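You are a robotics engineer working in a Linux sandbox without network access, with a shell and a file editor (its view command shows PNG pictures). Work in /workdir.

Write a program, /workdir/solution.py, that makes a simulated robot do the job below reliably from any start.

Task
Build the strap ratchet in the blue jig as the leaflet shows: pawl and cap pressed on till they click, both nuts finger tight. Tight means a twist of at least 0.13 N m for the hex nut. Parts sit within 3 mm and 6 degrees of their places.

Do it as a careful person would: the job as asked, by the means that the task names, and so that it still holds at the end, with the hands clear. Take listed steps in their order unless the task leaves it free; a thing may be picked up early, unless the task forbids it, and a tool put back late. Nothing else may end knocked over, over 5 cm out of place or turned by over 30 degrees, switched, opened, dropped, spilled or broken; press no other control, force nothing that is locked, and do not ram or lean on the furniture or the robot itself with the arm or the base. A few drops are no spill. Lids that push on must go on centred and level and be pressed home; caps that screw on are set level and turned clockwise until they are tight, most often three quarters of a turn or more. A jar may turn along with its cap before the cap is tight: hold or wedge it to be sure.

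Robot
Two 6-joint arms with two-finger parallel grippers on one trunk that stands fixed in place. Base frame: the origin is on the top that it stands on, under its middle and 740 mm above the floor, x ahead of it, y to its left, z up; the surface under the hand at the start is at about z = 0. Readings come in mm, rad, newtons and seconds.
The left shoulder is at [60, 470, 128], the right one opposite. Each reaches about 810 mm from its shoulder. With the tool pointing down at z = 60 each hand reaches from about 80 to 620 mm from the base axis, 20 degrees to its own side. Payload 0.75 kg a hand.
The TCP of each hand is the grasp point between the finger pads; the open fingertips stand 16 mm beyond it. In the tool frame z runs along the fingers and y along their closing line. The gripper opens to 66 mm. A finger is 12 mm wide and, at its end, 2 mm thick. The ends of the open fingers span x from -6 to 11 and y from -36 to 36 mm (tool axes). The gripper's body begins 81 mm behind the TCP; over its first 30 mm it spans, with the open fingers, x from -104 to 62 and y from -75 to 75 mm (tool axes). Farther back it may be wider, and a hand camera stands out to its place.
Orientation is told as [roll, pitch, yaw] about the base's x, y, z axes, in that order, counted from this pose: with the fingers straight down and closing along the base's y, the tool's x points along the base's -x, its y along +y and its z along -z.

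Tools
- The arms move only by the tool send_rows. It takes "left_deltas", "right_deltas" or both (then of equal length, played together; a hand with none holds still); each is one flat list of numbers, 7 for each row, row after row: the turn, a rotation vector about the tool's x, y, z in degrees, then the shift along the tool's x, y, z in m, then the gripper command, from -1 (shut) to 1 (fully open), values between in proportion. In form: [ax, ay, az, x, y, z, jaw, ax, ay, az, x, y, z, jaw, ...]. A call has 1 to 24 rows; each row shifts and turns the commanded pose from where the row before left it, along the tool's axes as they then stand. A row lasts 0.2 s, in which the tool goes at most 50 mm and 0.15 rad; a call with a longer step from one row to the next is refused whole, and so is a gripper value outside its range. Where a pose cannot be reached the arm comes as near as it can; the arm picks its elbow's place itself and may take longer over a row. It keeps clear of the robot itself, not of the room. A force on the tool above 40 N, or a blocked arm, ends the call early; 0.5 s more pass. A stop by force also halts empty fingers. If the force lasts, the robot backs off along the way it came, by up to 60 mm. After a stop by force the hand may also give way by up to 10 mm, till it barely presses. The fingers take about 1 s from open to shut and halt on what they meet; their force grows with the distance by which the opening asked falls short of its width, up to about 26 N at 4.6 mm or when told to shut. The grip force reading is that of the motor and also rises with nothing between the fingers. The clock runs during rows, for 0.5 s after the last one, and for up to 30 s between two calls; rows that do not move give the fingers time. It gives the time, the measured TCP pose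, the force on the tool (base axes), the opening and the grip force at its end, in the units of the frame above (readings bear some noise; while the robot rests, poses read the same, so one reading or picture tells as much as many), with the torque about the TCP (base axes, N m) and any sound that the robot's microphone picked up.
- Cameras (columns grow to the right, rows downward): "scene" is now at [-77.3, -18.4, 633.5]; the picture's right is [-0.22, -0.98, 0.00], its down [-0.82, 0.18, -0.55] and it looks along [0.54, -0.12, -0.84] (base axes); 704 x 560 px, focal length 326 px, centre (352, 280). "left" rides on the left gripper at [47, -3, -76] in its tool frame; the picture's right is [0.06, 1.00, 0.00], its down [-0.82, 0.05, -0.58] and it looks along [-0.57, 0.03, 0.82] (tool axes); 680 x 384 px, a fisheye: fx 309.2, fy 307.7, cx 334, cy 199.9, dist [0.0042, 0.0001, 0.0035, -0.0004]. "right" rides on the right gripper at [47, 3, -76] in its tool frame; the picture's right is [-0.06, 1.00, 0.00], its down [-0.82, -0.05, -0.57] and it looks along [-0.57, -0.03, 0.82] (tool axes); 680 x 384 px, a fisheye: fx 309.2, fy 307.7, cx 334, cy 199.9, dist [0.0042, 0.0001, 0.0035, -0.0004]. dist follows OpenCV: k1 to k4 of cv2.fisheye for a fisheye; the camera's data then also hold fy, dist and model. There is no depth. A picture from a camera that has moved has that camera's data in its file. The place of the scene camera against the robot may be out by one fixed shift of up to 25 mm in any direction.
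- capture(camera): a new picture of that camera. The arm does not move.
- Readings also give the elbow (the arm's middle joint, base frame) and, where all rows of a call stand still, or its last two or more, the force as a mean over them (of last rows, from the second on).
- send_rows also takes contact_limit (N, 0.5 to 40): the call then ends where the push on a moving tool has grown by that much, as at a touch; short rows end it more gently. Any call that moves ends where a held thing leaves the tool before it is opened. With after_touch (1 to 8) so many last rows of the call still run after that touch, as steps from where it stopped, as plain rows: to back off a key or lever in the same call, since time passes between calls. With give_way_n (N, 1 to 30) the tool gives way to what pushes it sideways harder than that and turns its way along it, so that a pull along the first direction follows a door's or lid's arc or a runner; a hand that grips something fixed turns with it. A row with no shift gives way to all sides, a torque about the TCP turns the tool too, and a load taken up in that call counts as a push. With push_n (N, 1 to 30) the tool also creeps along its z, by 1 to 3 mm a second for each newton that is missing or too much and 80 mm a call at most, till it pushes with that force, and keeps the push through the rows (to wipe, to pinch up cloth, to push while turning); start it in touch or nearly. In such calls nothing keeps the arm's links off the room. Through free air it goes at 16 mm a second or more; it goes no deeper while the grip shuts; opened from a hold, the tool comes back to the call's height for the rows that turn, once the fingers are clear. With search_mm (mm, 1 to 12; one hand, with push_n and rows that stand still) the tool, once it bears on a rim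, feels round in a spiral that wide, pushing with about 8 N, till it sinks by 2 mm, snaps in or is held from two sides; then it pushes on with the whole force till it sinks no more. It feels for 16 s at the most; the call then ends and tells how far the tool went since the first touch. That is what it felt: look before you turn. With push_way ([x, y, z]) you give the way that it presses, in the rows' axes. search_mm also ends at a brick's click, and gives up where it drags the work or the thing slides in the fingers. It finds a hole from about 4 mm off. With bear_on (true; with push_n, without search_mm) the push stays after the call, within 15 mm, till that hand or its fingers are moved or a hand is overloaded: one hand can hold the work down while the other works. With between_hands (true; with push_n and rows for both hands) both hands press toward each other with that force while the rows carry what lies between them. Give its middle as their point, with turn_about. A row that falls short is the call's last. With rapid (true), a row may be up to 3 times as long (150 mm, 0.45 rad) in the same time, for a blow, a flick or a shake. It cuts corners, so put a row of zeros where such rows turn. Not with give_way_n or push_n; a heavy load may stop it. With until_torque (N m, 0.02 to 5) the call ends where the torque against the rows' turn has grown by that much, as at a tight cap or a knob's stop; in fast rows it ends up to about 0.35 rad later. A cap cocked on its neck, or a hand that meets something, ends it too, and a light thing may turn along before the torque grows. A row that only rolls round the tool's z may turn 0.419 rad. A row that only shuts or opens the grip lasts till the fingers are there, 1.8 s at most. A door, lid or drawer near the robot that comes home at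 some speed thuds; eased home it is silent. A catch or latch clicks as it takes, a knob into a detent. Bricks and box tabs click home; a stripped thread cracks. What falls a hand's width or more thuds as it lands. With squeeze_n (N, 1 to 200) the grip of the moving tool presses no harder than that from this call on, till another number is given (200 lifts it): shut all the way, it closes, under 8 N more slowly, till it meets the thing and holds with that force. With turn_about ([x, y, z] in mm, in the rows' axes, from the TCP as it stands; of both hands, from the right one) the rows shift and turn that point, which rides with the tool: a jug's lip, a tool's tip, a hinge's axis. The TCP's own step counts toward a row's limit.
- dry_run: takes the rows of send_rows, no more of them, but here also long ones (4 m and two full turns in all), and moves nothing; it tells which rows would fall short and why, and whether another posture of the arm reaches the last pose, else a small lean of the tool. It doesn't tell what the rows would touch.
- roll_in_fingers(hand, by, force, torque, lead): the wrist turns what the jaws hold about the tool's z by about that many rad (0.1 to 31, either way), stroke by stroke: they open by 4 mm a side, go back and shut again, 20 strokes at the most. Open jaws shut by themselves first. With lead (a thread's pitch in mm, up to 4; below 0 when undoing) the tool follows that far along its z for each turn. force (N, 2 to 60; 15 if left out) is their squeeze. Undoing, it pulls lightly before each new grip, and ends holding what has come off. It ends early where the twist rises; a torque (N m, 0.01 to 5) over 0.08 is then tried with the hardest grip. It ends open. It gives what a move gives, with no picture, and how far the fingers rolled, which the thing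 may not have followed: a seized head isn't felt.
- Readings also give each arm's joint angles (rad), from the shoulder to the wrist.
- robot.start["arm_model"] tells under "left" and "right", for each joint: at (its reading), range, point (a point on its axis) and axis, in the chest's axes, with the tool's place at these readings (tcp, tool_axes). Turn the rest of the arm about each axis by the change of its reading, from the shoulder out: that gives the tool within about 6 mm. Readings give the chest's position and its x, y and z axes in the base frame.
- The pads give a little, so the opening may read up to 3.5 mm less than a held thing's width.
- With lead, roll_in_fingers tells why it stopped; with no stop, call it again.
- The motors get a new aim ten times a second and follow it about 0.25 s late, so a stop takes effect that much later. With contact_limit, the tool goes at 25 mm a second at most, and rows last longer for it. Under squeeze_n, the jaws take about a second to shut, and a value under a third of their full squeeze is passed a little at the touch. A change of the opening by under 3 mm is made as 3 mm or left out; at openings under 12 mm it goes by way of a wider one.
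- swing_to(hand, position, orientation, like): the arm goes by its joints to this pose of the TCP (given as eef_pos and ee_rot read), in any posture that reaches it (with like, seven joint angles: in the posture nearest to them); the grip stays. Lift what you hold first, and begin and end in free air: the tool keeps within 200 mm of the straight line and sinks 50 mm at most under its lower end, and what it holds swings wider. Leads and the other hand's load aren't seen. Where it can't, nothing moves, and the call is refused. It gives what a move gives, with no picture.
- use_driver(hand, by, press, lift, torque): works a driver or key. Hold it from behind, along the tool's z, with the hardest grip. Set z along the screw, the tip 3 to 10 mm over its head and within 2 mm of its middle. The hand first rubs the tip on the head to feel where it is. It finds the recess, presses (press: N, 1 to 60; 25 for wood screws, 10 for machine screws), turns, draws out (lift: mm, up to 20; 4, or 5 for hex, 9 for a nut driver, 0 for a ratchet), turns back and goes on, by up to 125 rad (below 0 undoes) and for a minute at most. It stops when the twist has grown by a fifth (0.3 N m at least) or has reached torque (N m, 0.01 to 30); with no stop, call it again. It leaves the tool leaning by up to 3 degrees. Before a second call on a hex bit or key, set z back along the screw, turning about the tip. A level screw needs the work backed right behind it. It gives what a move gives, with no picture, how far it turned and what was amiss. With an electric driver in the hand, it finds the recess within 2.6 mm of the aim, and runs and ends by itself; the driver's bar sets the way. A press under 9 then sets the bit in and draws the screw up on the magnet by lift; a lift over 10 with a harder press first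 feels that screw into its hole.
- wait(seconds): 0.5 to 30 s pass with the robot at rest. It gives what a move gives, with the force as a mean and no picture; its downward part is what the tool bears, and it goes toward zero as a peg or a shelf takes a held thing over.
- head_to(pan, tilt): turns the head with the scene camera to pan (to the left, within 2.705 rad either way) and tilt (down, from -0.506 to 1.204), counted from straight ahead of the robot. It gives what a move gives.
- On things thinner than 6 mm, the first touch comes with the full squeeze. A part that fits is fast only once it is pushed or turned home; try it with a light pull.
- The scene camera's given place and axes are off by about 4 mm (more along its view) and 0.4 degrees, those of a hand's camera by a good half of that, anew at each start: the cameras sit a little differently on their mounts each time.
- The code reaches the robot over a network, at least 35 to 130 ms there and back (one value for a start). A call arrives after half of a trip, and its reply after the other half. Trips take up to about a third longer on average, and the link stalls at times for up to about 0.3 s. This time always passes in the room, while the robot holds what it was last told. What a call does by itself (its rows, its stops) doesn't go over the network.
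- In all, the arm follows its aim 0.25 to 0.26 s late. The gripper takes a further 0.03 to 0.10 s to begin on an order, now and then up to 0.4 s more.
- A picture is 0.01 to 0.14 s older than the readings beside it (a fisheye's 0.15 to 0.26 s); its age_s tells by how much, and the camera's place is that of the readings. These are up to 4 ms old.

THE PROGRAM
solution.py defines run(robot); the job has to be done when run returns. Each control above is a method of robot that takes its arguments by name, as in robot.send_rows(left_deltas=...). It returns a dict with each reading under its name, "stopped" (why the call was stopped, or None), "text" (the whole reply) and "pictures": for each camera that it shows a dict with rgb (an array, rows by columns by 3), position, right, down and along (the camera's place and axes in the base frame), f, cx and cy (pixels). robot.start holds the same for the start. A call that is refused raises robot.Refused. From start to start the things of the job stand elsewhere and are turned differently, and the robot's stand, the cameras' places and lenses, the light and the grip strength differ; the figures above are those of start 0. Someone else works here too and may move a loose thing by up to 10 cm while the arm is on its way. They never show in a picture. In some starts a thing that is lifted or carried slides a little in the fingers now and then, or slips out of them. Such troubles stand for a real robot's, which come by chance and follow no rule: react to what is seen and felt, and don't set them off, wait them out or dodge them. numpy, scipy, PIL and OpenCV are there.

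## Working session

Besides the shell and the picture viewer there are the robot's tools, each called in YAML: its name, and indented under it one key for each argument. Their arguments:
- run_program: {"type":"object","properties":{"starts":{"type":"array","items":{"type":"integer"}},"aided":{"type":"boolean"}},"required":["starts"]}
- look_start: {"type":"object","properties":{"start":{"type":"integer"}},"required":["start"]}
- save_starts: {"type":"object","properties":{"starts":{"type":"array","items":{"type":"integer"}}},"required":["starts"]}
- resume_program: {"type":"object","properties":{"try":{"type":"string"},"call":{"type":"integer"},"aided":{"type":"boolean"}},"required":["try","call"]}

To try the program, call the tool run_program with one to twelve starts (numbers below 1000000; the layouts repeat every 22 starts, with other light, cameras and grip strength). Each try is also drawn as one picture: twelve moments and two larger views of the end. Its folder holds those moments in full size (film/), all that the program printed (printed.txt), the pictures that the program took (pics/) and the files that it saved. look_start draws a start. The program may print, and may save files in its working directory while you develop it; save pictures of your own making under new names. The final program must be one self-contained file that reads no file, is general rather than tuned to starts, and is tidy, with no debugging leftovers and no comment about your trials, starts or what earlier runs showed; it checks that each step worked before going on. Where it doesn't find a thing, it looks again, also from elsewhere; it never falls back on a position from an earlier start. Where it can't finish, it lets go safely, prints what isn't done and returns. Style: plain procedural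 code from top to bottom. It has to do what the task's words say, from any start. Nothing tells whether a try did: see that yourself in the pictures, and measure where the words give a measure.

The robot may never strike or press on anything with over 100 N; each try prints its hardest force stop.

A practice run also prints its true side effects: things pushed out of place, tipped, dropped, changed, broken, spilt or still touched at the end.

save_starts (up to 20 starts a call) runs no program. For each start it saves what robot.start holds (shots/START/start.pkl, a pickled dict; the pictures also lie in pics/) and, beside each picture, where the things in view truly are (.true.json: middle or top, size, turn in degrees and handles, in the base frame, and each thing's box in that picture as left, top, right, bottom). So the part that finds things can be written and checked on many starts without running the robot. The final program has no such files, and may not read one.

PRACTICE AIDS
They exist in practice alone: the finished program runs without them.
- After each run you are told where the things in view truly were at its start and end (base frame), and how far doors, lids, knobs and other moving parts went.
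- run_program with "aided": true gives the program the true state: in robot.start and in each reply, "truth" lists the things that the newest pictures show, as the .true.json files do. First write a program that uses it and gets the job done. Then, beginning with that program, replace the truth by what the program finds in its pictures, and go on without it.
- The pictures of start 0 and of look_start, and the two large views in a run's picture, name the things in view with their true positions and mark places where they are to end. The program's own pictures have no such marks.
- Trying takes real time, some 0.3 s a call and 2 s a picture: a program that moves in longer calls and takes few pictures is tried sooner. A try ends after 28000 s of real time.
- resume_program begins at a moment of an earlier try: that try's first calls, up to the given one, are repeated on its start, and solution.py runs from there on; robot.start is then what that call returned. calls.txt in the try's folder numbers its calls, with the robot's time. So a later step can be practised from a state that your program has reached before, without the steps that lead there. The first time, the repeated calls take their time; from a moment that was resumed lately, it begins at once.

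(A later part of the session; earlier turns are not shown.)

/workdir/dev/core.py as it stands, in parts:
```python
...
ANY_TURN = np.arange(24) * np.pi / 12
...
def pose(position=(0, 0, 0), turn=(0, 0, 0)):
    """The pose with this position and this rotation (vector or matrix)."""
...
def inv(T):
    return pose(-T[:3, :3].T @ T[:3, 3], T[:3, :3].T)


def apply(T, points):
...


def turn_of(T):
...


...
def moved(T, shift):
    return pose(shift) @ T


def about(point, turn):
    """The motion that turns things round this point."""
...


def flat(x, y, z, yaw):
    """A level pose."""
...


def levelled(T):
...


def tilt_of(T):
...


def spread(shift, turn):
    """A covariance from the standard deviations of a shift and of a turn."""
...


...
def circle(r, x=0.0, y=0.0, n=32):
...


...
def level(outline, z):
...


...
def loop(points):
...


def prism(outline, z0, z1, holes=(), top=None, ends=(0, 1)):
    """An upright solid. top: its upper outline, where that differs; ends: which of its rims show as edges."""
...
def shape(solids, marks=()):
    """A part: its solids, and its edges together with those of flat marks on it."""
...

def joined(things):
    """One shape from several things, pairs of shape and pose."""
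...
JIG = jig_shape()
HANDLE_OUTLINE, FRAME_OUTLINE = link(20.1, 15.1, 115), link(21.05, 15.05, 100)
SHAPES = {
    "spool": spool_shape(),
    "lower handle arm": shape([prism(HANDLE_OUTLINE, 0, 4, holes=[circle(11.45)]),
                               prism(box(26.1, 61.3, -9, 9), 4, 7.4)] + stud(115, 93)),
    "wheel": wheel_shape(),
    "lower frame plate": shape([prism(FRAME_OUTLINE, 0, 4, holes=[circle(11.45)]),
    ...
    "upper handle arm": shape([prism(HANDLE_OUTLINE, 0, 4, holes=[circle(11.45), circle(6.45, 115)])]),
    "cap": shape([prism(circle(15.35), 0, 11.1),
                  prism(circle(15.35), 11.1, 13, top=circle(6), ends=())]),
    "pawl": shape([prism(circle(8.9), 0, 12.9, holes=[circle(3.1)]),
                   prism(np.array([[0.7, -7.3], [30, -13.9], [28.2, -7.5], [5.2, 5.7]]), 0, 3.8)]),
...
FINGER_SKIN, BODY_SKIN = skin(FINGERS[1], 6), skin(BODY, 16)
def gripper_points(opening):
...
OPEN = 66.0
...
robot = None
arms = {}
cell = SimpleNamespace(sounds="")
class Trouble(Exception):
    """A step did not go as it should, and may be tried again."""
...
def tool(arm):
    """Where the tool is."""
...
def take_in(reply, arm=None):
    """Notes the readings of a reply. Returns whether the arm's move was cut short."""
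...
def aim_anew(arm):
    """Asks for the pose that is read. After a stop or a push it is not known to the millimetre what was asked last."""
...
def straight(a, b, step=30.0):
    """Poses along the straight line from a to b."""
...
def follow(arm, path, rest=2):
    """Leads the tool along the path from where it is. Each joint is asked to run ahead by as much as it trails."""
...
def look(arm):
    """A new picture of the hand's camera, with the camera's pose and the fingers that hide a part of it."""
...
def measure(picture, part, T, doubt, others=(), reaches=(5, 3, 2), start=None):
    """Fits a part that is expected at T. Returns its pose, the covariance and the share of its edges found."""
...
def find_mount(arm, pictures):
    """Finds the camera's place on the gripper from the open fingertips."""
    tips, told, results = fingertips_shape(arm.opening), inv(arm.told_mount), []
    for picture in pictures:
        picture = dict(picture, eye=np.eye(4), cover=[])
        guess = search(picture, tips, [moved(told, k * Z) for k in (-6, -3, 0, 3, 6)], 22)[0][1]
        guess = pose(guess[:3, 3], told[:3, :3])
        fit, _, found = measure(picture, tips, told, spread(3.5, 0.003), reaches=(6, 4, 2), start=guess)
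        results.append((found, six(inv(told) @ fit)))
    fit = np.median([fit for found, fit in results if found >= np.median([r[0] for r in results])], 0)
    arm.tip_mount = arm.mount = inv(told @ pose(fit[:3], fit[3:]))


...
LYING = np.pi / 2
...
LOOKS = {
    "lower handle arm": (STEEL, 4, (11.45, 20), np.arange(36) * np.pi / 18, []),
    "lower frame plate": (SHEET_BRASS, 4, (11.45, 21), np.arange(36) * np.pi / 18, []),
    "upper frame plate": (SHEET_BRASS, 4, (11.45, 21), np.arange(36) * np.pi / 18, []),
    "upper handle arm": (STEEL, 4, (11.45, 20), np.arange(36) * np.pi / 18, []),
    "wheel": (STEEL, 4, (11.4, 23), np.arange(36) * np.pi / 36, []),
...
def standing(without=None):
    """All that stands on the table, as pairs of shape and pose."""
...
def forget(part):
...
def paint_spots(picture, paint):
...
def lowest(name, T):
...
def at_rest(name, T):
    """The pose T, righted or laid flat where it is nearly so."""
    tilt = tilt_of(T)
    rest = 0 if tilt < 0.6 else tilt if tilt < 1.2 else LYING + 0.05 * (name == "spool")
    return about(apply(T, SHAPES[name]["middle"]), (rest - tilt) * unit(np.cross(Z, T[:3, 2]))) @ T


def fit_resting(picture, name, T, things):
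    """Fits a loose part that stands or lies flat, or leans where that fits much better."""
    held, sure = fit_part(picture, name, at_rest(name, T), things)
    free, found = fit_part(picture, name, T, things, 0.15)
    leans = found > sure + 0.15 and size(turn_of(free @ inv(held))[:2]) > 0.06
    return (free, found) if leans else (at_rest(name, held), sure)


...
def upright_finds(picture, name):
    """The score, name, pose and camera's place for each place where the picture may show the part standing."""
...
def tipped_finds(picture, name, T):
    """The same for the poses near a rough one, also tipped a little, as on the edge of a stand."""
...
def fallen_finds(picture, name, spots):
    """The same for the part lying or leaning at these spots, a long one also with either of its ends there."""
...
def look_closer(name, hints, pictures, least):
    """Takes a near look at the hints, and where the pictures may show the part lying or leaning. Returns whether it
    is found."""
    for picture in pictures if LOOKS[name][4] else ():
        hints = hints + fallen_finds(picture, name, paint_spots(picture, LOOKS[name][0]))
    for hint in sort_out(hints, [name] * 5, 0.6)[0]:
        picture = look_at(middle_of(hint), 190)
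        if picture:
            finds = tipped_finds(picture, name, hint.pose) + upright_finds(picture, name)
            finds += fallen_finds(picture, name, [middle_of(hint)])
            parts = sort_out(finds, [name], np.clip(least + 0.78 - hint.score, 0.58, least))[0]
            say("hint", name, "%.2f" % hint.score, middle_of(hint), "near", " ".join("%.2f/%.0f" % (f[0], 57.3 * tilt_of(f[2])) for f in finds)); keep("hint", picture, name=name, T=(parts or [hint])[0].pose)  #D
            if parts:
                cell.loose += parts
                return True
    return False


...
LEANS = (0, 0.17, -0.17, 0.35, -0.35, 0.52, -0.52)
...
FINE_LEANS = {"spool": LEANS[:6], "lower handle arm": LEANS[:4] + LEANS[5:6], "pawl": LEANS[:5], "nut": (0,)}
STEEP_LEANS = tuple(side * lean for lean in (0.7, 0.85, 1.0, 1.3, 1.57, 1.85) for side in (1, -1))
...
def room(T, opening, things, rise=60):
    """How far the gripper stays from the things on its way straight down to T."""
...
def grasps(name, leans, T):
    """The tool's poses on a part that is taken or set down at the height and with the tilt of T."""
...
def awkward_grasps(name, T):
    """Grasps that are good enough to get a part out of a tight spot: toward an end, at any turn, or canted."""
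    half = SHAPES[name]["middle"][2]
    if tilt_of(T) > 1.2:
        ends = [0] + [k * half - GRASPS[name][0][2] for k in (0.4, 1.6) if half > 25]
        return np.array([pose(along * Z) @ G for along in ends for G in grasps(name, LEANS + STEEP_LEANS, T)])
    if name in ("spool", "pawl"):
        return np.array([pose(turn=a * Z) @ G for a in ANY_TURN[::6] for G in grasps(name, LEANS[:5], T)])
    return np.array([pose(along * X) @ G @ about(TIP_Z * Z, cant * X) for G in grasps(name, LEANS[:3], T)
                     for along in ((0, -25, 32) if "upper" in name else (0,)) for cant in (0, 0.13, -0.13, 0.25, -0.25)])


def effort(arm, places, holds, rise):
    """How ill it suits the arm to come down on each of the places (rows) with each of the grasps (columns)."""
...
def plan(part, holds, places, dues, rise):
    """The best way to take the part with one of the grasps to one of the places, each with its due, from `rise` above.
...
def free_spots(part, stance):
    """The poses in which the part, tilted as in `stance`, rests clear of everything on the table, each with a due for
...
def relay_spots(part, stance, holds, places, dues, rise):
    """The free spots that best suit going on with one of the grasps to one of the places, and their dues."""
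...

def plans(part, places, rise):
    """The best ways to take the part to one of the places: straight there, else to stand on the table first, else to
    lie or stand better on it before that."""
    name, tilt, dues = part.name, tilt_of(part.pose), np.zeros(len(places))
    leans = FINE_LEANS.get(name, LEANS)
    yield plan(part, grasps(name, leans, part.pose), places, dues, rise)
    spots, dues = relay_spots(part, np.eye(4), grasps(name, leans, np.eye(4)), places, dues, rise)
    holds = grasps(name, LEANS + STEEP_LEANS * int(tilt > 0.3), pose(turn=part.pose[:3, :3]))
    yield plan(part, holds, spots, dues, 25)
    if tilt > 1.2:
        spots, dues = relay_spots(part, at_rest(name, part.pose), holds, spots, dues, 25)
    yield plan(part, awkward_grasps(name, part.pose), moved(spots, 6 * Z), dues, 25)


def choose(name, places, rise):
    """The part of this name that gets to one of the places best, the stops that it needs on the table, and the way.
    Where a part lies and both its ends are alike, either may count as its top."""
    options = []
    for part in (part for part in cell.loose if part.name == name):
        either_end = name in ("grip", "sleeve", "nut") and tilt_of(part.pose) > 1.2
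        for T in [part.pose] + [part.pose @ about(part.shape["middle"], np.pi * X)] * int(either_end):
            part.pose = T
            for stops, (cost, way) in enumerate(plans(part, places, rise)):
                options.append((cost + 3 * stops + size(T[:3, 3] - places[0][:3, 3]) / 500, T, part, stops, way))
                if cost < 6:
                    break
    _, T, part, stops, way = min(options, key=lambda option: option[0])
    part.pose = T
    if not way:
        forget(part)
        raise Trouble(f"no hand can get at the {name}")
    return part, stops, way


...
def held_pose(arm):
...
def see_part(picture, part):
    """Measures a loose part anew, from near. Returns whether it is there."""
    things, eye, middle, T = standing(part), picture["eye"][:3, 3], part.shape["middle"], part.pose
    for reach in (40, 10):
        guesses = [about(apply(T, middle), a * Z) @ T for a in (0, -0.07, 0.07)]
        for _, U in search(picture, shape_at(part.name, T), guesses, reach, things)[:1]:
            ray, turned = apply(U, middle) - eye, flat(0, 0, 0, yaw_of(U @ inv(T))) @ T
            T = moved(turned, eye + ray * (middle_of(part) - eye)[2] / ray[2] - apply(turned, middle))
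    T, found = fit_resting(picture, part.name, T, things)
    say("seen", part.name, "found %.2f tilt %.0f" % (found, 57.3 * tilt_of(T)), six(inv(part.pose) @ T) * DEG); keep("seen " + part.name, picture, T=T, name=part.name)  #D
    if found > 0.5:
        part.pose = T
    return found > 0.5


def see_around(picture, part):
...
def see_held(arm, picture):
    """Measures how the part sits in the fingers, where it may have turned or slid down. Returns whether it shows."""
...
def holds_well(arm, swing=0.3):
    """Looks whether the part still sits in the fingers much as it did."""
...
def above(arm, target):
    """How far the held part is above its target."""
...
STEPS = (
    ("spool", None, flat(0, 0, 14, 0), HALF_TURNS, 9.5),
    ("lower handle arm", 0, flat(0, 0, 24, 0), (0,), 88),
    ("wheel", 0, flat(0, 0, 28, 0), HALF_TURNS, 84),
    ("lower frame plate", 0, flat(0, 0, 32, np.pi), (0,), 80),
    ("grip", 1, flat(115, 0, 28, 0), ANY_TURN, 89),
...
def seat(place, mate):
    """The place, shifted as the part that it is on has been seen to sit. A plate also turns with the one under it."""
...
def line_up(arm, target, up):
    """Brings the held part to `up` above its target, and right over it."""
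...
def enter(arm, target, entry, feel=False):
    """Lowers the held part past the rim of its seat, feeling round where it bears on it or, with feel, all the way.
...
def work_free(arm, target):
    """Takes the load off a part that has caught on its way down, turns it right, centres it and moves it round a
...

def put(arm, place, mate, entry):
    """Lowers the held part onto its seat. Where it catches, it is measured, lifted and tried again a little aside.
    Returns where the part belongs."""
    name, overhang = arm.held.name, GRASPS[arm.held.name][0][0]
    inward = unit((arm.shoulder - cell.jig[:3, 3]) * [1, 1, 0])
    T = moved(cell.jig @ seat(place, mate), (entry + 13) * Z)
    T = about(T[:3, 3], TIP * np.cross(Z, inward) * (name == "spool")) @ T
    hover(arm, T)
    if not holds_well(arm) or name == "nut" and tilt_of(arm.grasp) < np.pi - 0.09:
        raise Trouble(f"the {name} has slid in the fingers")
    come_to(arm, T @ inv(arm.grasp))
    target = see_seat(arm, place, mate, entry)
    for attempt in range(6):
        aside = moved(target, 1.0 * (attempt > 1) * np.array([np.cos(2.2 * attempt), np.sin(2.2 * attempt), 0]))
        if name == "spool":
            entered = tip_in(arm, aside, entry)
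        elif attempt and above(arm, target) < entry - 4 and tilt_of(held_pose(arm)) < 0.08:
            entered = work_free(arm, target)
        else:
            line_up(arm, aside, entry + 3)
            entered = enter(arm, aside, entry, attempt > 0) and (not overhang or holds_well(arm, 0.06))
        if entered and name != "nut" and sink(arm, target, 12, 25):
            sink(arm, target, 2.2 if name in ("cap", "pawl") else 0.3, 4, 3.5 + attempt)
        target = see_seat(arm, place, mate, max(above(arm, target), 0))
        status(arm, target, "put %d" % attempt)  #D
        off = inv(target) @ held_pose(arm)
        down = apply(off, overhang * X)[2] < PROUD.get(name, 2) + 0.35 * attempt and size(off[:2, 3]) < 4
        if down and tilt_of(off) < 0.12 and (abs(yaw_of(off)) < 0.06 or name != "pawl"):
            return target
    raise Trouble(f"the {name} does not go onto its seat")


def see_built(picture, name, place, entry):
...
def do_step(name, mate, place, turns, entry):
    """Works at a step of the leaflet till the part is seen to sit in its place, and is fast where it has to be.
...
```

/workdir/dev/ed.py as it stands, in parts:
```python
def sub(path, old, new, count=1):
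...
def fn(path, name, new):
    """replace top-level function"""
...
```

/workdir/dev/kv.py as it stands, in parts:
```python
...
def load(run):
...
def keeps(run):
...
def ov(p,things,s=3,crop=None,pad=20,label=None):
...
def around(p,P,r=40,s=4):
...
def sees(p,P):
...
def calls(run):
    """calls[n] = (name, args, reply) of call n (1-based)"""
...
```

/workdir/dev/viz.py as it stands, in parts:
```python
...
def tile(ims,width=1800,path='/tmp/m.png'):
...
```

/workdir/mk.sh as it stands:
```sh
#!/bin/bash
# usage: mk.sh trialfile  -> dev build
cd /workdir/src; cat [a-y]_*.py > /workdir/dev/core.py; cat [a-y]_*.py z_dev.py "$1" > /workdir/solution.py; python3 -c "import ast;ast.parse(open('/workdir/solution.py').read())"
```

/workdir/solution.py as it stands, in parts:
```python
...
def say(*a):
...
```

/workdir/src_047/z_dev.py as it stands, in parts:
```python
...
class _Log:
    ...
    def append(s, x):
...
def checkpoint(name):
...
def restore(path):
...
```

View /tmp/m.png

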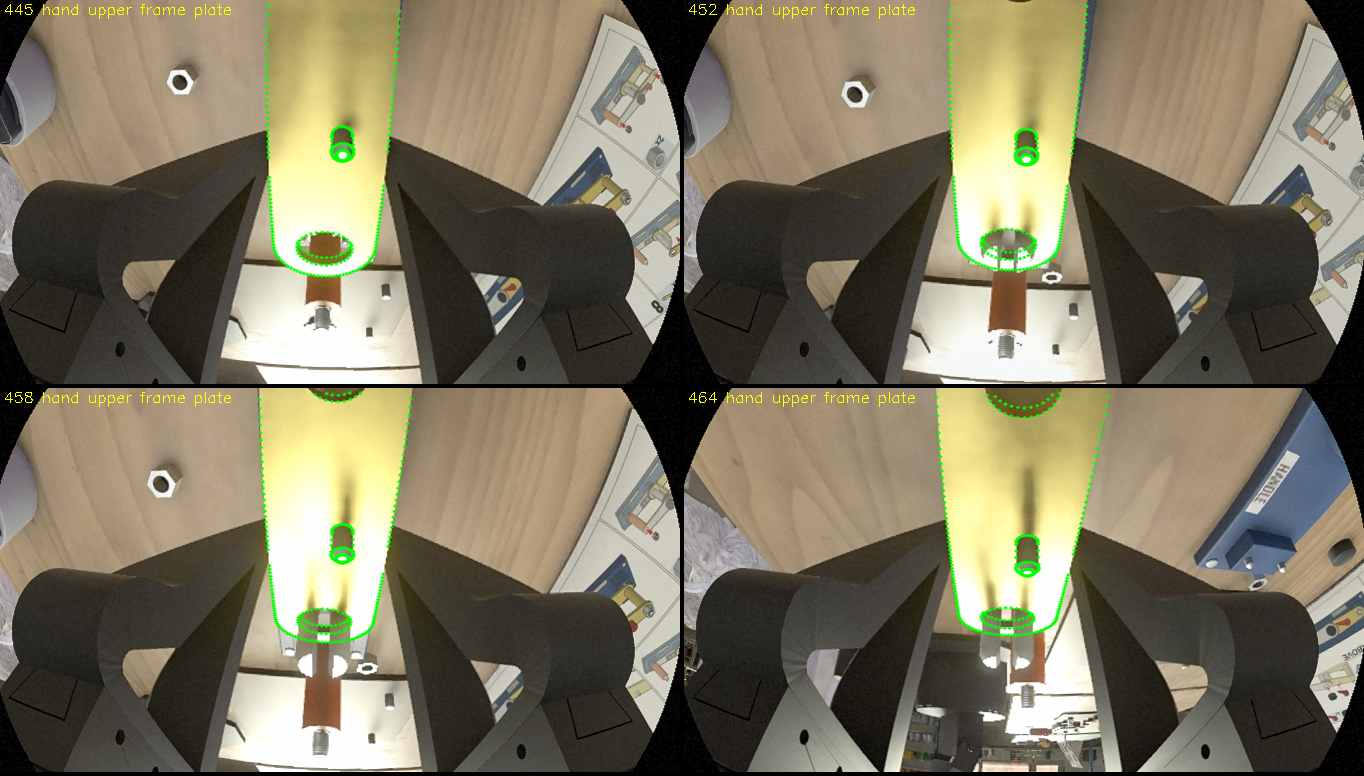

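```bash
cd /workdir/dev; cat > t_v2.py <<'EOF'
from kv import *
ims=[]
for run,n in (('047_start5',325),('047_start21',289)):
    for p in keeps(run):
        if p['n']==n and p['tag']=='hint':
            ims.append(ov(p,[(SHAPES[p['name']],p['T'])],1,(100,0,580,300))); print(run,p['T'][:3,2],p['T'][:3,3])
P=[p for p in keeps('047_start37') if p['tag']=='scan' and p['n']>265 and sees(p,(312,234,30))]
print([p['n'] for p in P])
for p in P[:2]: ims.append(around(p,np.array([312,234,30.]),120,1))
for run,n in (('047_start9',573),):
    for p in keeps(run):
        if p['n']==n and p['tag'].startswith('seen'):
            ims.append(around(p,p['T'][:3,3],60,2))
P=[p for p in keeps('047_start50') if p['tag']=='seen cap']
ims.append(around(P[-1],P[-1]['T'][:3,3],60,2))
viz.tile(ims,1000)
EOF
python3 t_v2.py; cd ..; ./lg.sh 047_start37 250 280 'DROP|KNOWN|sweep' 10; python3 - <<'EOF'
import sys; sys.path.insert(0,'/workdir/dev')
from kv import *
for run,name in (('047_start37','lower frame plate'),('047_start9','spool cap'),('047_start50','spool cap')):
    T=[t for c in calls(run) for t in (c[2].get('truth') or ()) if t['name']==name]
    print(run,{k:v for k,v in T[-1].items() if k in('centre','tilt','yaw')})
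EOF
```

```text
047_start5 [0.02 1.   0.  ] [ 541.4  -162.12   11.25]
047_start21 [-0.2   0.98  0.  ] [ 629.94 -255.84   14.17]
[273, 275, 283, 285, 292, 301, 304, 306, 308, 314, 320, 325, 334, 348, 355, 358, 360, 368, 370]
266 DROP lower frame plate [323.66 139.01 216.99]
277 sweep 3 unseen 2 missing ['lower frame plate']
047_start37 {'centre': [312.0, 234.0, 58.0], 'yaw': -90.0, 'tilt': 9}
047_start9 {'centre': [123.0, -47.0, 7.0], 'yaw': 64.0, 'tilt': 180}
047_start50 {'centre': [169.0, 101.0, 7.0], 'yaw': -35.0, 'tilt': 180}
```

View /tmp/m.png

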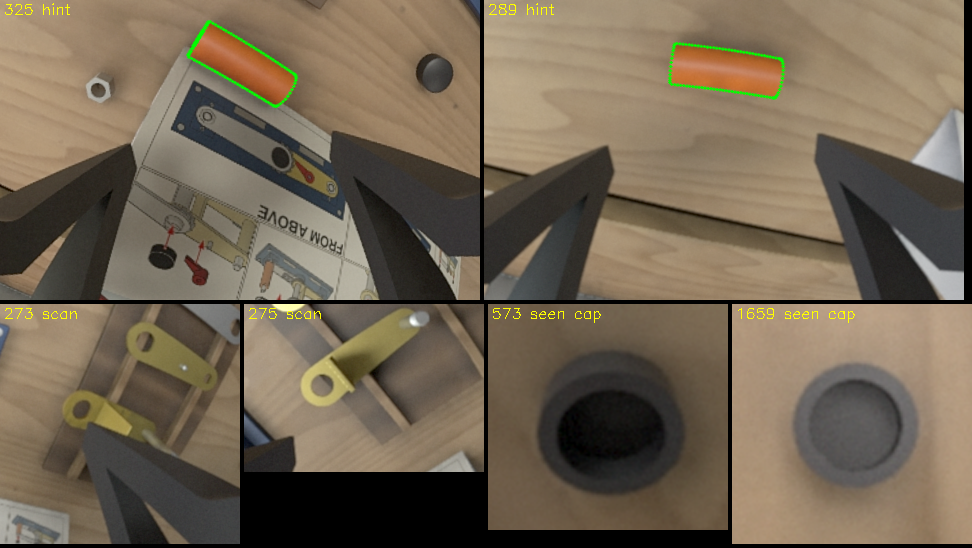

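```bash
cd /workdir && cat > /tmp/e3.py <<'EOF'
import sys
sys.path.insert(0,'/workdir/dev')
from ed import *
# A: plates
sub('h_steps.py', '''def put(arm, place, mate, entry):''', '''def underside(arm):
    """The corners of the held part's underside, the highest last."""
    corners = arm.held.shape["corners"]
    corners = apply(held_pose(arm), corners[corners[:, 2] < 0.1])
    return corners[corners[:, 2].argsort()]


def all_in(arm, target, entry):
    """Whether no end of the held part has stayed behind on the rim of its seat."""
    return underside(arm)[-1, 2] - target[2, 3] < entry - 5 and tilt_of(held_pose(arm)) < 0.08


def level_off(arm):
    """Raises the low end of a plate that has tipped on its seat. Lifted aslant it would bind and take the rest along."""
    back = about(underside(arm)[-1], turn_of(levelled(held_pose(arm)) @ inv(held_pose(arm))))
    follow(arm, straight(tool(arm), back @ tool(arm), 4))
    see_held(arm, look(arm))


def put(arm, place, mate, entry):''')
sub('h_steps.py', '''        elif attempt and above(arm, target) < entry - 4 and tilt_of(held_pose(arm)) < 0.08:
            entered = work_free(arm, target)
        else:
            line_up(arm, aside, entry + 3)
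            entered = enter(arm, aside, entry, attempt > 0) and (not overhang or holds_well(arm, 0.06))
''', '''        elif attempt and all_in(arm, target, entry):
            entered = work_free(arm, target)
        else:
            line_up(arm, aside, entry + 3)
            entered = enter(arm, aside, entry, attempt > 0)
            if entered and overhang:
                entered = holds_well(arm, 0.06) and ("lower" in name or all_in(arm, target, entry))
''')
sub('h_steps.py', '''            return target
    raise Trouble(f"the {name} does not go onto its seat")''', '''            return target
        if overhang and tilt_of(off) > 0.08:
            level_off(arm)
    raise Trouble(f"the {name} does not go onto its seat")''')
# B1: canted grasps on lying round parts
sub('f_plan.py', '''        return np.array([pose(along * Z) @ G for along in ends for G in grasps(name, LEANS + STEEP_LEANS, T)])
''', '''        spins = (0, 0.15, -0.15, 0.3, -0.3) if name in ("grip", "sleeve", "spool", "cap") else (0,)
        return np.array([pose(along * Z, spin * Z) @ G for along, spin in product(ends, spins)
                         for G in grasps(name, LEANS + STEEP_LEANS, T)])
''')
# C: tipped plates in far pictures
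sub('e_find.py', '''    for picture in pictures if LOOKS[name][4] else ():
        hints = hints + fallen_finds(picture, name, paint_spots(picture, LOOKS[name][0]))
''', '''    for picture in pictures:
        if LOOKS[name][4]:
            hints = hints + fallen_finds(picture, name, paint_spots(picture, LOOKS[name][0]))
        else:
            hints = hints + [hint for find in upright_finds(picture, name) for hint in tipped_finds(picture, *find[1:3])]
''')
# D: cap upside down
sub('b_parts.py', '''    "cap": shape([prism(circle(15.35), 0, 11.1),
                  prism(circle(15.35), 11.1, 13, top=circle(6), ends=())]),
''', '''    "cap": shape([prism(circle(15.35), 0, 11.1), prism(circle(15.35), 11.1, 13, top=circle(6), ends=())], [CAP_MOUTH]),
''')
sub('b_parts.py', '''SHAPES = {
''', '''CAP_MOUTH = level(circle(11.4), 0)
SHAPES = {
''')
sub('e_find.py', '''    """The pose T, righted or laid flat where it is nearly so."""
    tilt = tilt_of(T)
    rest = 0 if tilt < 0.6 else tilt if tilt < 1.2 else LYING + 0.05 * (name == "spool")
''', '''    """The pose T, righted, laid flat or set on its head where it is nearly so."""
    tilt = tilt_of(T)
    rest = 0 if tilt < 0.6 else tilt if tilt < 1.2 else LYING + 0.05 * (name == "spool") if tilt < 2.5 else np.pi
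''')
sub('e_find.py', '''def fit_resting(''', '''def turned_over(name):
    return about(SHAPES[name]["middle"], np.pi * X)


def fit_resting(''')
sub('f_plan.py', '''[part.pose @ about(part.shape["middle"], np.pi * X)] * int(either_end)''', '''[part.pose @ turned_over(name)] * int(either_end)''')
sub('g_hand.py', '''    T, found = fit_resting(picture, part.name, T, things)
''', '''    T, found = fit_resting(picture, part.name, T, things)
    if part.name == "cap" and tilt_of(T) < 0.3:
        mouth = dict(part.shape, edges=loop(CAP_MOUTH))
        say("   mouth %.2f" % measure(picture, mouth, T @ turned_over("cap"), spread(0.7, 0.01), things, (4, 2))[2])  #D
        if measure(picture, mouth, T @ turned_over("cap"), spread(0.7, 0.01), things, (4, 2))[2] > 0.7:
            T = T @ turned_over("cap")
''')
sub('f_plan.py', '''    lie or stand better on it before that."""''', '''    lie or stand better on it before that. What is upside down is laid on its side first."""''')
sub('f_plan.py', '''    spots, dues = relay_spots(part, np.eye(4), grasps(name, leans, np.eye(4)), places, dues, rise)
''', '''    if tilt > 2.5:
        holds = turned_over(name) @ grasps(name, STEEP_LEANS[:6], pose())
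        yield plan(part, holds, *free_spots(part, pose(turn=LYING * Y)), 25)
        return
    spots, dues = relay_spots(part, np.eye(4), grasps(name, leans, np.eye(4)), places, dues, rise)
''')
EOF
python3 /tmp/e3.py && ./mk.sh /workdir/trials/d19.py && python3 dev/names.py solution.py; cd dev; cat > t_c1.py <<'EOF'
from kv import *
import core,os,time
core.say=lambda *a:None; core.keep=lambda *a,**k:None
# mouth scores
up=[];dn=[]
for d in sorted(glob.glob('/workdir/runs/04[567]_*')):
    run=os.path.basename(d)
    for p in keeps(run):
        if p['tag']=='seen cap' and tilt_of(p['T'])<0.3:
            mouth = dict(SHAPES['cap'], edges=loop(CAP_MOUTH))
            f=measure(p, mouth, p['T'] @ turned_over("cap"), spread(0.7, 0.01), [], (4, 2))[2]
            up.append((round(f,2),run[2:].replace('_start','/')))
up.sort(); print(len(up)); print(' '.join('%s:%s'%u for u in up[::2]))
run='047_start37'
d=pickle.load(open(f'/workdir/runs/{run}/ck_built3.pkl','rb')); cell.__dict__.update(d['cell'].__dict__)
name='lower frame plate'; cell.loose=[q for q in cell.loose if q.name!=name]; t0=time.time()
for p in keeps(run):
    if p['tag']=='scan' and 265<p['n']<331:
        F=[h for f in upright_finds(p,name) for h in tipped_finds(p,*f[1:3])]
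        F=[f for f in F if f[0]>0.55]
        if F: f=max(F,key=lambda f:f[0]); print(p['n'],'%.2f %.0f'%(f[0],57.3*tilt_of(f[2])),apply(f[2],SHAPES[name]['middle']))
print(time.time()-t0)
EOF
python3 t_c1.py
```

```text
unused ['_os', 'restore']
82
0.0:5/39 0.0:5/41 0.0:5/42 0.0:5/44 0.0:5/47 0.0:5/49 0.0:6/12 0.0:6/14 0.0:6/16 0.0:6/3 0.0:6/41 0.0:6/9 0.0:7/3 0.0:7/3 0.0:7/8 0.0:7/9 0.03:7/11 0.06:5/46 0.09:5/50 0.12:7/20 0.66:7/9 0.69:7/9 0.75:7/50 0.75:7/9 0.78:7/9 0.81:7/50 0.84:6/41 0.84:7/50 0.87:6/41 0.87:7/50 0.91:7/50 0.91:7/9 0.94:6/41 0.94:7/50 0.97:6/41 0.97:7/9 1.0:6/41 1.0:6/41 1.0:7/9 1.0:7/9 1.0:7/9
273 0.60 0 [215.97 266.18  56.33]
275 1.01 9 [311.16 234.26  58.23]
283 0.71 9 [315.44 236.45  50.52]
285 0.88 8 [312.04 236.99  55.49]
301 0.98 10 [310.62 234.63  57.72]
320 0.90 8 [312.04 235.4   56.29]
325 0.58 0 [319.53 226.29  49.07]
13.713171482086182
```

```bash
cd /workdir && python3 - <<'EOF'
import sys
sys.path.insert(0,'/workdir/dev')
from ed import *
sub('g_hand.py', '''        say("   mouth %.2f" % measure(picture, mouth, T @ turned_over("cap"), spread(0.7, 0.01), things, (4, 2))[2])  #D
''','')
sub('g_hand.py','things, (4, 2))[2] > 0.7:','things, (4, 2))[2] > 0.45:')
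EOF
grep -l restore trials/* | tail -3; cat $(grep -l restore trials/* | tail -1); for r in 9 50 21 37; do ./lg.sh 047_start$r 0 9999 'DROP |checkpoint built' 40 | tail -3; done; sed -n '446,453p' runs/047_start38/calls.txt | cut -c1-100
```

```text
trials/t7.py
trials/t8.py
trials/t9.py


def trial():
    restore("/workdir/runs/030_start17/ck_built_pawl.pkl")
    place = moved(flat(0, 0, 78, 0), apply(cell.built[1][1], 115 * X))
    arm, place = fetch("nut", 0, place, ANY_TURN[:4] + np.arange(6)[:, None] * np.pi / 3 if 0 else ANY_TURN, 15, (0,))
    cell.place = place; checkpoint("held_nut")
    target = hover(arm, place, 15)
    sink(arm, target, 8, 2)
    see_held(arm, look(arm)); status(arm, target, "end"); cell.target = target; checkpoint("set_nut")
    for by in (3, 6, 12):
        reply = robot.roll_in_fingers(hand=arm.hand, by=by, lead=1.75, torque=0.2)
        take_in(reply); arm.aim = arm.told; brief(reply); status(arm, target, "rolled")
        pic = look(arm); keep("rolled", pic)
        T = held_pose(arm)
        fits = [measure(pic, SHAPES["nut"], flat(*target[:2, 3], T[2, 3], a), spread([1, 1, 3], [.03, .03, .3]), [(cell.assembly, cell.jig)]) for a in np.arange(4) * np.pi / 12]
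        F, _, f = max(fits, key=lambda x: x[2]); say("nut", f, six(inv(target) @ F) * DEG)
        checkpoint("rolled%d" % by)
428 DROP upper handle arm [243.73 163.03 205.63]
463 checkpoint built9
478 DROP cap [272.55 -449.33 198.19]
624 DROP upper handle arm [229.03 256.04 203.4 ]
657 checkpoint built9
668 DROP cap [577.46 -267.91 197.84]
226 DROP lower frame plate [370.66 307.47 199.63]
266 checkpoint built4
278 DROP grip [623.57 -262.86 198.94]
224 checkpoint built2
253 checkpoint built3
266 DROP lower frame plate [323.66 139.01 216.99]
446 790.2 s send_rows
447 791.4 s send_rows
448 792.6 s send_rows
449 793.9 s send_rows
450 795.1 s send_rows
451 796.3 s send_rows
452 796.5 s capture
453 798.2 s send_rows
```

```bash
cd /workdir && cat > dev/mkres.py <<'EOF'
"""mkres.py RUN:CALL:CK:STEPS[:drop] ... -> trials/r20.py (a resume trial that picks its case by the clock)"""
import sys,re
cases={}
for a in sys.argv[1:]:
    run,call,ck,steps,*drop=a.split(':')
    line=[l for l in open(f'/workdir/runs/{run}/calls.txt') if l.split()[0]==call][0]
    cases[float(line.split()[1])]=(run,int(call),ck,int(steps),bool(drop))
open('/workdir/trials/r20.py','w').write('''

CASES = %r


def trial():
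    run, call, ck, steps, drop = CASES[min(CASES, key=lambda t: abs(t - robot.start["clock"]))]
    restore("/workdir/runs/%%s/ck_%%s.pkl" %% (run, ck)); robot.n = call
    take_in(robot.start)
    if drop:
        name = STEPS[len(cell.built)][0]
        forget(next(p for p in cell.loose if p.name == name))
        for arm in arms.values():
            arm.held, arm.jaw = None, OPEN
            aim_anew(arm)
        cell.spot = min((tool(arm)[:3, 3] for arm in arms.values()), key=lambda p: abs(p[1]))
    for name, mate, place, turns, entry in STEPS[len(cell.built):][:steps]:
        turn = do_step(name, mate, place, turns, entry)
        cell.built.append((SHAPES[name], flat(*seat(place, mate)[:3, 3], turn)))
        cell.assembly = joined([(JIG, np.eye(4))] + cell.built)
        checkpoint("built%%d" %% len(cell.built))
'''%cases)
print(cases)
EOF
python3 dev/mkres.py 047_start38:430:built6:3 047_start9:478:built9:1:d 047_start21:278:built4:1:d 047_start37:266:built3:1:d && ./mk.sh /workdir/trials/r20.py
```

```text
{757.2: ('047_start38', 430, 'built6', 3, False), 795.9: ('047_start9', 478, 'built9', 1, True), 468.2: ('047_start21', 278, 'built4', 1, True), 504.2: ('047_start37', 266, 'built3', 1, True)}
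```

resume_program:
  try: "047_start38"
  call: 430
  aided: true

```text
start 38: the program ran to its end; ended at 968 s after 126 calls; force stops 0; side effects: none; picture: runs/048_start38/film.png
truly, at the start (base frame, mm): slotted spool middle [84.0, -282.0, 49.0], turned 69.0 degrees; lower handle arm middle [293.0, 292.0, 67.0], turned -68.0 degrees; toothed wheel middle [300.0, -290.0, 23.0], turned -90.0 degrees; lower frame plate middle [225.0, 259.0, 59.0], turned -68.0 degrees; spacer sleeve middle [212.0, -386.0, 36.0], turned 51.0 degrees; handle grip middle [145.0, -123.0, 35.0], turned -150.0 degrees; upper frame plate middle [155.0, 231.0, 28.0], turned -68.0 degrees; toothed wheel middle [300.0, -390.0, 23.0], turned -90.0 degrees; upper handle arm middle [83.0, 209.0, 23.0], turned -68.0 degrees; locking pawl middle [473.0, -397.0, 7.0], turned -109.0 degrees; spool cap middle [433.0, -159.0, 7.0], turned -106.0 degrees; hex nut middle [192.0, -23.0, 6.0], turned 27.0 degrees; hex nut middle [345.0, -216.0, 6.0], turned 180.0 degrees; ratchet parts board middle [300.0, -350.0, 14.0], turned -90.0 degrees; plate rest middle [191.0, 249.0, 11.0], turned -68.0 degrees; leaflet middle [599.0, -141.0, 133.0], turned -89.0 degrees
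truly, at the end (base frame, mm): slotted spool middle [300.0, -50.0, 65.0], turned 90.0 degrees; lower handle arm middle [301.0, -104.0, 72.0], turned -89.0 degrees; toothed wheel middle [300.0, -49.0, 32.0], turned -91.0 degrees; lower frame plate middle [300.0, -3.0, 72.0], turned -90.0 degrees; spacer sleeve middle [300.0, 50.0, 65.0], turned -128.0 degrees; handle grip middle [301.0, -164.0, 65.0], turned -160.0 degrees; upper frame plate middle [300.0, -3.0, 99.0], turned -90.0 degrees; toothed wheel middle [300.0, -50.0, 98.0], turned -90.0 degrees; upper handle arm middle [301.0, -105.0, 103.0], turned -89.0 degrees; locking pawl middle [473.0, -397.0, 7.0], turned -109.0 degrees; spool cap middle [433.0, -159.0, 7.0], turned -106.0 degrees; hex nut middle [192.0, -23.0, 6.0], turned 27.0 degrees; hex nut middle [345.0, -216.0, 6.0], turned 180.0 degrees; ratchet parts board middle [300.0, -350.0, 14.0], turned -90.0 degrees; leaflet middle [599.0, -141.0, 133.0], turned -89.0 degrees; plate rest middle [191.0, 249.0, 11.0], turned -68.0 degrees
.26 -0.   -0.54  0.16]
[556 968s]    paint 0.6094182825484764
[556 968s] checkpoint built9
[556 968s] end wall 329 cpu 17 rss 167
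```

resume_program:
  try: "047_start9"
  call: 478
  aided: true

```text
start 9: the program ran to its end; ended at 1116 s after 246 calls; force stops 0; side effects: none; picture: runs/049_start9/film.png
truly, at the start (base frame, mm): slotted spool middle [539.0, -345.0, 49.0], turned -111.0 degrees; lower handle arm middle [422.0, 292.0, 67.0], turned -70.0 degrees; toothed wheel middle [350.0, -240.0, 23.0], turned -90.0 degrees; lower frame plate middle [353.0, 262.0, 59.0], turned -70.0 degrees; spacer sleeve middle [453.0, -141.0, 27.0], turned -99.0 degrees; handle grip middle [117.0, -341.0, 35.0], turned -94.0 degrees; upper frame plate middle [282.0, 237.0, 28.0], turned -70.0 degrees; toothed wheel middle [350.0, -340.0, 23.0], turned -90.0 degrees; upper handle arm middle [210.0, 216.0, 23.0], turned -70.0 degrees; locking pawl middle [231.0, -39.0, 7.0], turned -32.0 degrees; spool cap middle [226.0, -467.0, 7.0], turned -59.0 degrees; hex nut middle [114.0, -172.0, 6.0], turned 70.0 degrees; hex nut middle [179.0, 74.0, 6.0], turned -93.0 degrees; plate rest middle [319.0, 253.0, 11.0], turned -70.0 degrees; ratchet parts board middle [350.0, -300.0, 14.0], turned -90.0 degrees; leaflet middle [627.0, -16.0, 133.0], turned -86.0 degrees
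truly, at the end (base frame, mm): slotted spool middle [350.0, -1.0, 65.0], turned -90.0 degrees; lower handle arm middle [351.0, -56.0, 72.0], turned -90.0 degrees; toothed wheel middle [350.0, -1.0, 32.0], turned -89.0 degrees; lower frame plate middle [351.0, 46.0, 72.0], turned -91.0 degrees; spacer sleeve middle [352.0, 99.0, 65.0], turned -83.0 degrees; handle grip middle [351.0, -116.0, 65.0], turned -3.0 degrees; upper frame plate middle [351.0, 46.0, 99.0], turned -91.0 degrees; toothed wheel middle [351.0, 0.0, 98.0], turned -90.0 degrees; upper handle arm middle [351.0, -56.0, 103.0], turned -89.0 degrees; locking pawl middle [231.0, -39.0, 7.0], turned -32.0 degrees; spool cap middle [341.0, -448.0, 7.0], turned 47.0 degrees; hex nut middle [114.0, -172.0, 6.0], turned 70.0 degrees; hex nut middle [179.0, 74.0, 6.0], turned -93.0 degrees; ratchet parts board middle [350.0, -300.0, 14.0], turned -90.0 degrees
e} does not get into its place")
<run_path>.Trouble: the cap does not get into its place

[724 1113s] end wall 251 cpu 63 rss 254
```

```bash
cd /workdir; ./lg.sh 048_start38 430 480 'held|put |wiggle|TROUBLE|built' 20 | cut -c1-120; echo; ./lg.sh 049_start9 478 600 'TROUBLE|=====|put |built|closed|SLID|!!|seen|hint|held|sweep' 24 | cut -c1-150
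```

```text
441 held found 0.98 [-0.76 0.2 1.03 -0.03 -0.11 -0.51] w 36.2 rounds 0
441 checkpoint held6
443 held found 0.96 [0.01 0. 0.03 -0.12 -0.13 0.01] w 36.2 rounds 0
445 held found 0.94 [0. -0.01 -0. 0.05 -0.05 -0. ] w 36.2 rounds 0
452 held found 0.92 [-0.13 0.01 -0.33 0.03 2.56 0.13] w 36.2 rounds 0
453 held found 0.92 [-0. 0. 0. 0. 0.02 -0. ] w 36.2 rounds 0
453 put 0 [-0.2 -0.2 10.2 0.8 -4.1 -0.1] pull [1.1 -4.4 7. ]
467 held found 0.94 [-0.22 0.01 -0.23 -0. 1.67 0.03] w 36.2 rounds 0
468 held found 0.94 [-0.01 -0. 0. 0.03 0. 0. ] w 36.2 rounds 0
468 put 1 [-0.4 0.1 11.9 1.1 -2.8 0. ] pull [-1.1 -2.3 6.2]

482 sweep 1 unseen 25 missing [] cap 0.90
487 ===== cap stops 0 right from [347. -448. 4.] tilt 0 lean 20 turn 0 to [351. 2. 105.] [1.01 0.67 1.08 0.02 1.04 -0.05]
489 seen cap found 0.89 tilt 180 [-2.12 1.93 16.54 180. -2.28 0. ]
496 TROUBLE no hand can get at the cap
502 sweep 1 unseen 25 missing [] cap 0.96
507 ===== cap stops 0 right from [346. -448. 6.] tilt 0 lean 20 turn 0 to [351. 2. 105.] [1.01 0.67 1.08 0.02 1.04 -0.05]
509 seen cap found 0.92 tilt 180 [-1.55 2.15 14.74 180.01 -1.52 0. ]
516 TROUBLE no hand can get at the cap
522 sweep 1 unseen 29 missing [] cap 0.81
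526 ===== cap stops 0 right from [346. -448. 5.] tilt 0 lean 20 turn 15 to [351. 2. 105.] [1.01 0.67 1.08 0.02 1.04 -0.05]
528 seen cap found 0.93 tilt 180 [-1.42 1.86 15.48 -179.98 -3.6 -0. ]
536 TROUBLE no hand can get at the cap
542 sweep 1 unseen 30 missing [] cap 0.88
545 ===== cap stops 0 right from [345. -447. 4.] tilt 0 lean 20 turn -15 to [351. 2. 105.] [1.01 0.67 1.08 0.02 1.04 -0.05]
547 seen cap found 0.96 tilt 180 [-0.41 1.24 17.09 179.93 5.48 0. ]
555 TROUBLE no hand can get at the cap
561 sweep 1 unseen 29 missing [] cap 0.94
562 ===== cap stops 0 right from [348. -448. 4.] tilt 0 lean 20 turn 30 to [351. 2. 105.] [1.01 0.67 1.08 0.02 1.04 -0.05]
564 seen cap found 0.92 tilt 180 [-4.17 1.15 16.35 179.31 15.86 -0. ]
572 TROUBLE no hand can get at the cap
578 sweep 1 unseen 31 missing [] cap 0.90
579 ===== cap stops 0 right from [346. -448. 6.] tilt 0 lean 20 turn -30 to [351. 2. 105.] [1.01 0.67 1.08 0.02 1.04 -0.05]
581 seen cap found 0.98 tilt 180 [-1.47 2.1 15.17 179.93 5.52 0. ]
589 TROUBLE no hand can get at the cap
... 3 more
```

```bash
cd /workdir/dev && cat > t_c2.py <<'EOF'
from kv import *
import core
core.say=print; core.passable=lambda arm,T: True
d=pickle.load(open('/workdir/runs/047_start9/ck_built9.pkl','rb')); cell.__dict__.update(d['cell'].__dict__); arms.update(d['arms']); cell.tried=[]
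part=next(p for p in cell.loose if p.name=='cap'); name='cap'
part.pose=flat(345,-447,0,0.3)@turned_over('cap')
holds = turned_over(name) @ grasps(name, STEEP_LEANS[:6], pose())
arm=arms['right']
e=effort(arm,[part.pose],holds,35)[0].reshape(24,6); print(e[::4])
print(np.array([room(part.pose@G,43,standing(part)+cell.stands) for G in holds]).reshape(24,6)[::4])
spots,dues=free_spots(part,pose(turn=LYING*Y)); print(len(spots))
E=effort(arm,spots,holds,25); print(E.min(0).reshape(24,6)[::4])
print(plan(part,holds,spots,dues,25)[0])
for g in range(6):
    P=spots[E[:,g].argmin()]; pts=apply(P@holds[g],gripper_points(39)); print(g,pts[:,2].min(),apply(P@holds[g],BODY_SKIN)[:,2].min(), apply(part.pose@holds[g],BODY_SKIN)[:,2].min())
EOF
python3 t_c2.py; python3 - <<'EOF'
import sys; sys.path.insert(0,'/workdir/dev')
from kv import *
for c in calls('049_start9')[10:19]:
    if c[0]=='dry_run': print(c[2]['text'][:260])
EOF
```

```text
[[ inf 0.88  inf 1.07  inf 1.26]
 [1.9  1.19 2.46 1.44 3.1  1.69]
 [2.08 2.65 2.37 3.42 2.64 4.  ]
 [ inf  inf  inf  inf  inf  inf]
 [1.82 1.62 2.24 1.97 2.61 2.29]
 [2.8  1.01 3.85 1.23 4.91 1.45]]
[[12.    7.89  1.49  0.    0.    0.  ]
 [12.   12.   12.    0.    0.    0.  ]
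 [12.    8.39 12.    0.    0.    0.  ]
 [ 8.86 12.    7.58  0.    0.    0.  ]
 [12.   12.    3.25  0.    0.    0.  ]
 [ 8.86 12.    7.59  0.    0.    0.  ]]
1095
[[1.09  inf 0.9   inf 0.71  inf]
 [ inf  inf  inf  inf  inf  inf]
 [ inf  inf  inf  inf  inf  inf]
 [ inf 1.86  inf 0.99  inf 0.71]
 [ inf  inf  inf  inf  inf  inf]
 [ inf  inf  inf  inf  inf  inf]]
inf
0 0.9534114845357777 0.9534114845357777 32.20898887074891
1 -179.07566607503583 -179.07566607503583 20.490972333030427
2 6.620515668604138 22.426518440534622 18.171320671236607
3 -201.22710699380733 -201.22710699380733 -1.0613574074898224
4 6.68645148892551 43.74070204842763 3.7817083948111083
5 -218.51469300203706 -218.51469300203706 -22.53370673846885
every row is in reach
every row is in reach
every row is in reach
every row is in reach
every row is in reach
every row is in reach
every row is in reach
```

```bash
cd /workdir && cat > /tmp/e4.py <<'EOF'
import sys
sys.path.insert(0,'/workdir/dev')
from ed import *
fn('f_plan.py','plans','''def plans(part, places, rise):
    """The best ways to take the part to one of the places: straight there, else to stand on the table first, else to
    lie or stand better on it before that. What is upside down is laid on its side first."""
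    name, tilt, dues = part.name, tilt_of(part.pose), np.zeros(len(places))
    leans, stance = FINE_LEANS.get(name, LEANS), pose(turn=part.pose[:3, :3] if tilt < 2.5 else LYING * Y)
    yield plan(part, grasps(name, leans, part.pose), places, dues, rise)
    spots, dues = relay_spots(part, np.eye(4), grasps(name, leans, np.eye(4)), places, dues, rise)
    holds = grasps(name, LEANS + STEEP_LEANS * int(tilt > 0.3), stance)
    yield plan(part, holds, spots, dues, 25)
    if tilt > 1.2:
        spots, dues = relay_spots(part, at_rest(name, stance), holds, spots, dues, 25)
    yield plan(part, awkward_grasps(name, part.pose), moved(spots, 6 * Z), dues, 25)
''')
sub('f_plan.py','''    half = SHAPES[name]["middle"][2]
    if tilt_of(T) > 1.2:
''','''    half = SHAPES[name]["middle"][2]
    if tilt_of(T) > 2.5:
        return turned_over(name) @ grasps(name, STEEP_LEANS[:6], np.eye(4))
    if tilt_of(T) > 1.2:
''')
sub('f_plan.py','''        either_end = name in ("grip", "sleeve", "nut") and tilt_of(part.pose) > 1.2
        for T in [part.pose] + [part.pose @ turned_over(name)] * int(either_end):
''','''        alike = [pose(turn=a * Z) for a in (ANY_TURN[::6] if tilt_of(part.pose) > 2.5 else [0])]
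        if name in ("grip", "sleeve", "nut") and tilt_of(part.pose) > 1.2:
            alike.append(turned_over(name))
        for T in part.pose @ np.array(alike):
''')
EOF
python3 /tmp/e4.py && ./mk.sh /workdir/trials/r20.py && cd dev && cat > t_c3.py <<'EOF'
from kv import *
import core,time
core.say=print; core.passable=lambda arm,T: True
def case(run,ck,name,poses):
    d=pickle.load(open(f'/workdir/runs/{run}/ck_built{ck}.pkl','rb')); cell.__dict__.update(d['cell'].__dict__); arms.update(d['arms']); cell.tried=[]
    part=next(p for p in cell.loose if p.name==name); _,mate,place,turns,entry=STEPS[ck]
    places=[cell.jig@seat(place,mate)@pose(turn=a*Z) for a in turns]
    for P in poses:
        part.pose=P; t0=time.time(); out=[]
        if not any(p is part for p in cell.loose): cell.loose.append(part)
        try:
            for k in range(5):
                _,stops,(arm,G,to)=choose(name,places,entry+22)
                out.append('%d %s lean %.0f/%.0f->%s'%(stops,arm.hand[0],180-57.3*tilt_of(part.pose@G),180-57.3*tilt_of(to@G),to[:2,3].round()))
                if not stops: break
                part.pose=moved(at_rest(name,to),-lowest(name,at_rest(name,to))*Z)
        except Trouble as e: out.append(str(e))
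        print(name,P[:2,3].round(),' | '.join(out),'%.0fs'%(time.time()-t0))
case('047_start9',9,'cap',[flat(x,y,0,a)@turned_over('cap') for x,y,a in ((345,-447,.3),(123,-47,1),(480,100,2),(560,-300,0))])
case('047_start21',4,'grip',[flat(x,y,14,a)@pose(turn=LYING*Y)@pose(-35*Z) for x,y,a in ((623,-222,1.77),(600,-400,1.6),(500,-100,2.2))])
EOF
python3 t_c3.py
```

```text
cap [ 345. -447.] 2 r lean 40/50->[ 166. -105.] | 1 r lean 41/49->[125. -70.] | 0 l lean 20/20->[351.   2.] 21s
cap [123. -47.] 2 r lean 49/41->[128. -99.] | 2 r lean 0/0->[160.   6.] | 2 r lean 0/0->[ 198. -111.] | 1 r lean 41/49->[125. -70.] | 0 l lean 20/20->[351.   2.] 28s
cap [480. 100.] 2 l lean 49/41->[510. 414.] | 1 l lean 41/49->[510. 385.] | 0 l lean 20/20->[351.   2.] 19s
cap [ 560. -300.] 2 r lean 49/41->[ 230. -134.] | 2 r lean 0/0->[ 198. -111.] | 1 r lean 41/49->[125. -70.] | 0 l lean 20/20->[351.   2.] 24s
grip [ 630. -256.] 2 r lean 17/17->[ 543. -396.] | 1 r lean 33/57->[ 475. -385.] | 0 r lean 20/20->[355.  -8.] 17s
grip [ 601. -435.] 1 r lean 41/49->[ 405. -420.] | 0 r lean 20/20->[355.  -8.] 8s
grip [ 521. -128.] 1 l lean 50/40->[230. 140.] | 0 l lean 20/20->[355.  -8.] 13s
```

resume_program:
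  try: "047_start9"
  call: 478
  aided: true

```text
start 9: the program ran to its end; ended at 978 s after 128 calls; force stops 0; side effects: none; picture: runs/050_start9/film.png
truly, at the start (base frame, mm): slotted spool middle [539.0, -345.0, 49.0], turned -111.0 degrees; lower handle arm middle [422.0, 292.0, 67.0], turned -70.0 degrees; toothed wheel middle [350.0, -240.0, 23.0], turned -90.0 degrees; lower frame plate middle [353.0, 262.0, 59.0], turned -70.0 degrees; spacer sleeve middle [453.0, -141.0, 27.0], turned -99.0 degrees; handle grip middle [117.0, -341.0, 35.0], turned -94.0 degrees; upper frame plate middle [282.0, 237.0, 28.0], turned -70.0 degrees; toothed wheel middle [350.0, -340.0, 23.0], turned -90.0 degrees; upper handle arm middle [210.0, 216.0, 23.0], turned -70.0 degrees; locking pawl middle [231.0, -39.0, 7.0], turned -32.0 degrees; spool cap middle [226.0, -467.0, 7.0], turned -59.0 degrees; hex nut middle [114.0, -172.0, 6.0], turned 70.0 degrees; hex nut middle [179.0, 74.0, 6.0], turned -93.0 degrees; plate rest middle [319.0, 253.0, 11.0], turned -70.0 degrees; ratchet parts board middle [350.0, -300.0, 14.0], turned -90.0 degrees; leaflet middle [627.0, -16.0, 133.0], turned -86.0 degrees
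truly, at the end (base frame, mm): slotted spool middle [350.0, -1.0, 65.0], turned -90.0 degrees; lower handle arm middle [351.0, -56.0, 72.0], turned -90.0 degrees; toothed wheel middle [350.0, -1.0, 32.0], turned -89.0 degrees; lower frame plate middle [351.0, 46.0, 72.0], turned -91.0 degrees; spacer sleeve middle [352.0, 99.0, 65.0], turned -83.0 degrees; handle grip middle [351.0, -116.0, 65.0], turned -3.0 degrees; upper frame plate middle [350.0, 46.0, 99.0], turned -91.0 degrees; toothed wheel middle [350.0, -1.0, 98.0], turned -90.0 degrees; upper handle arm middle [350.0, -55.0, 102.0], turned -90.0 degrees; locking pawl middle [231.0, -39.0, 7.0], turned -32.0 degrees; spool cap middle [350.0, -1.0, 112.0], turned -14.0 degrees; hex nut middle [114.0, -172.0, 6.0], turned 70.0 degrees; hex nut middle [179.0, 74.0, 6.0], turned -93.0 degrees; leaflet middle [627.0, -16.0, 133.0], turned -86.0 degrees; plate rest middle [319.0, 253.0, 11.0], turned -70.0 degrees; ratchet parts board middle [350.0, -300.0, 14.0], turned -90.0 degrees
68  0.33  0.17 -8.18]
[606 978s]    paint 0.8984700973574409
[606 978s] checkpoint built10
[606 978s] end wall 196 cpu 30 rss 220
```

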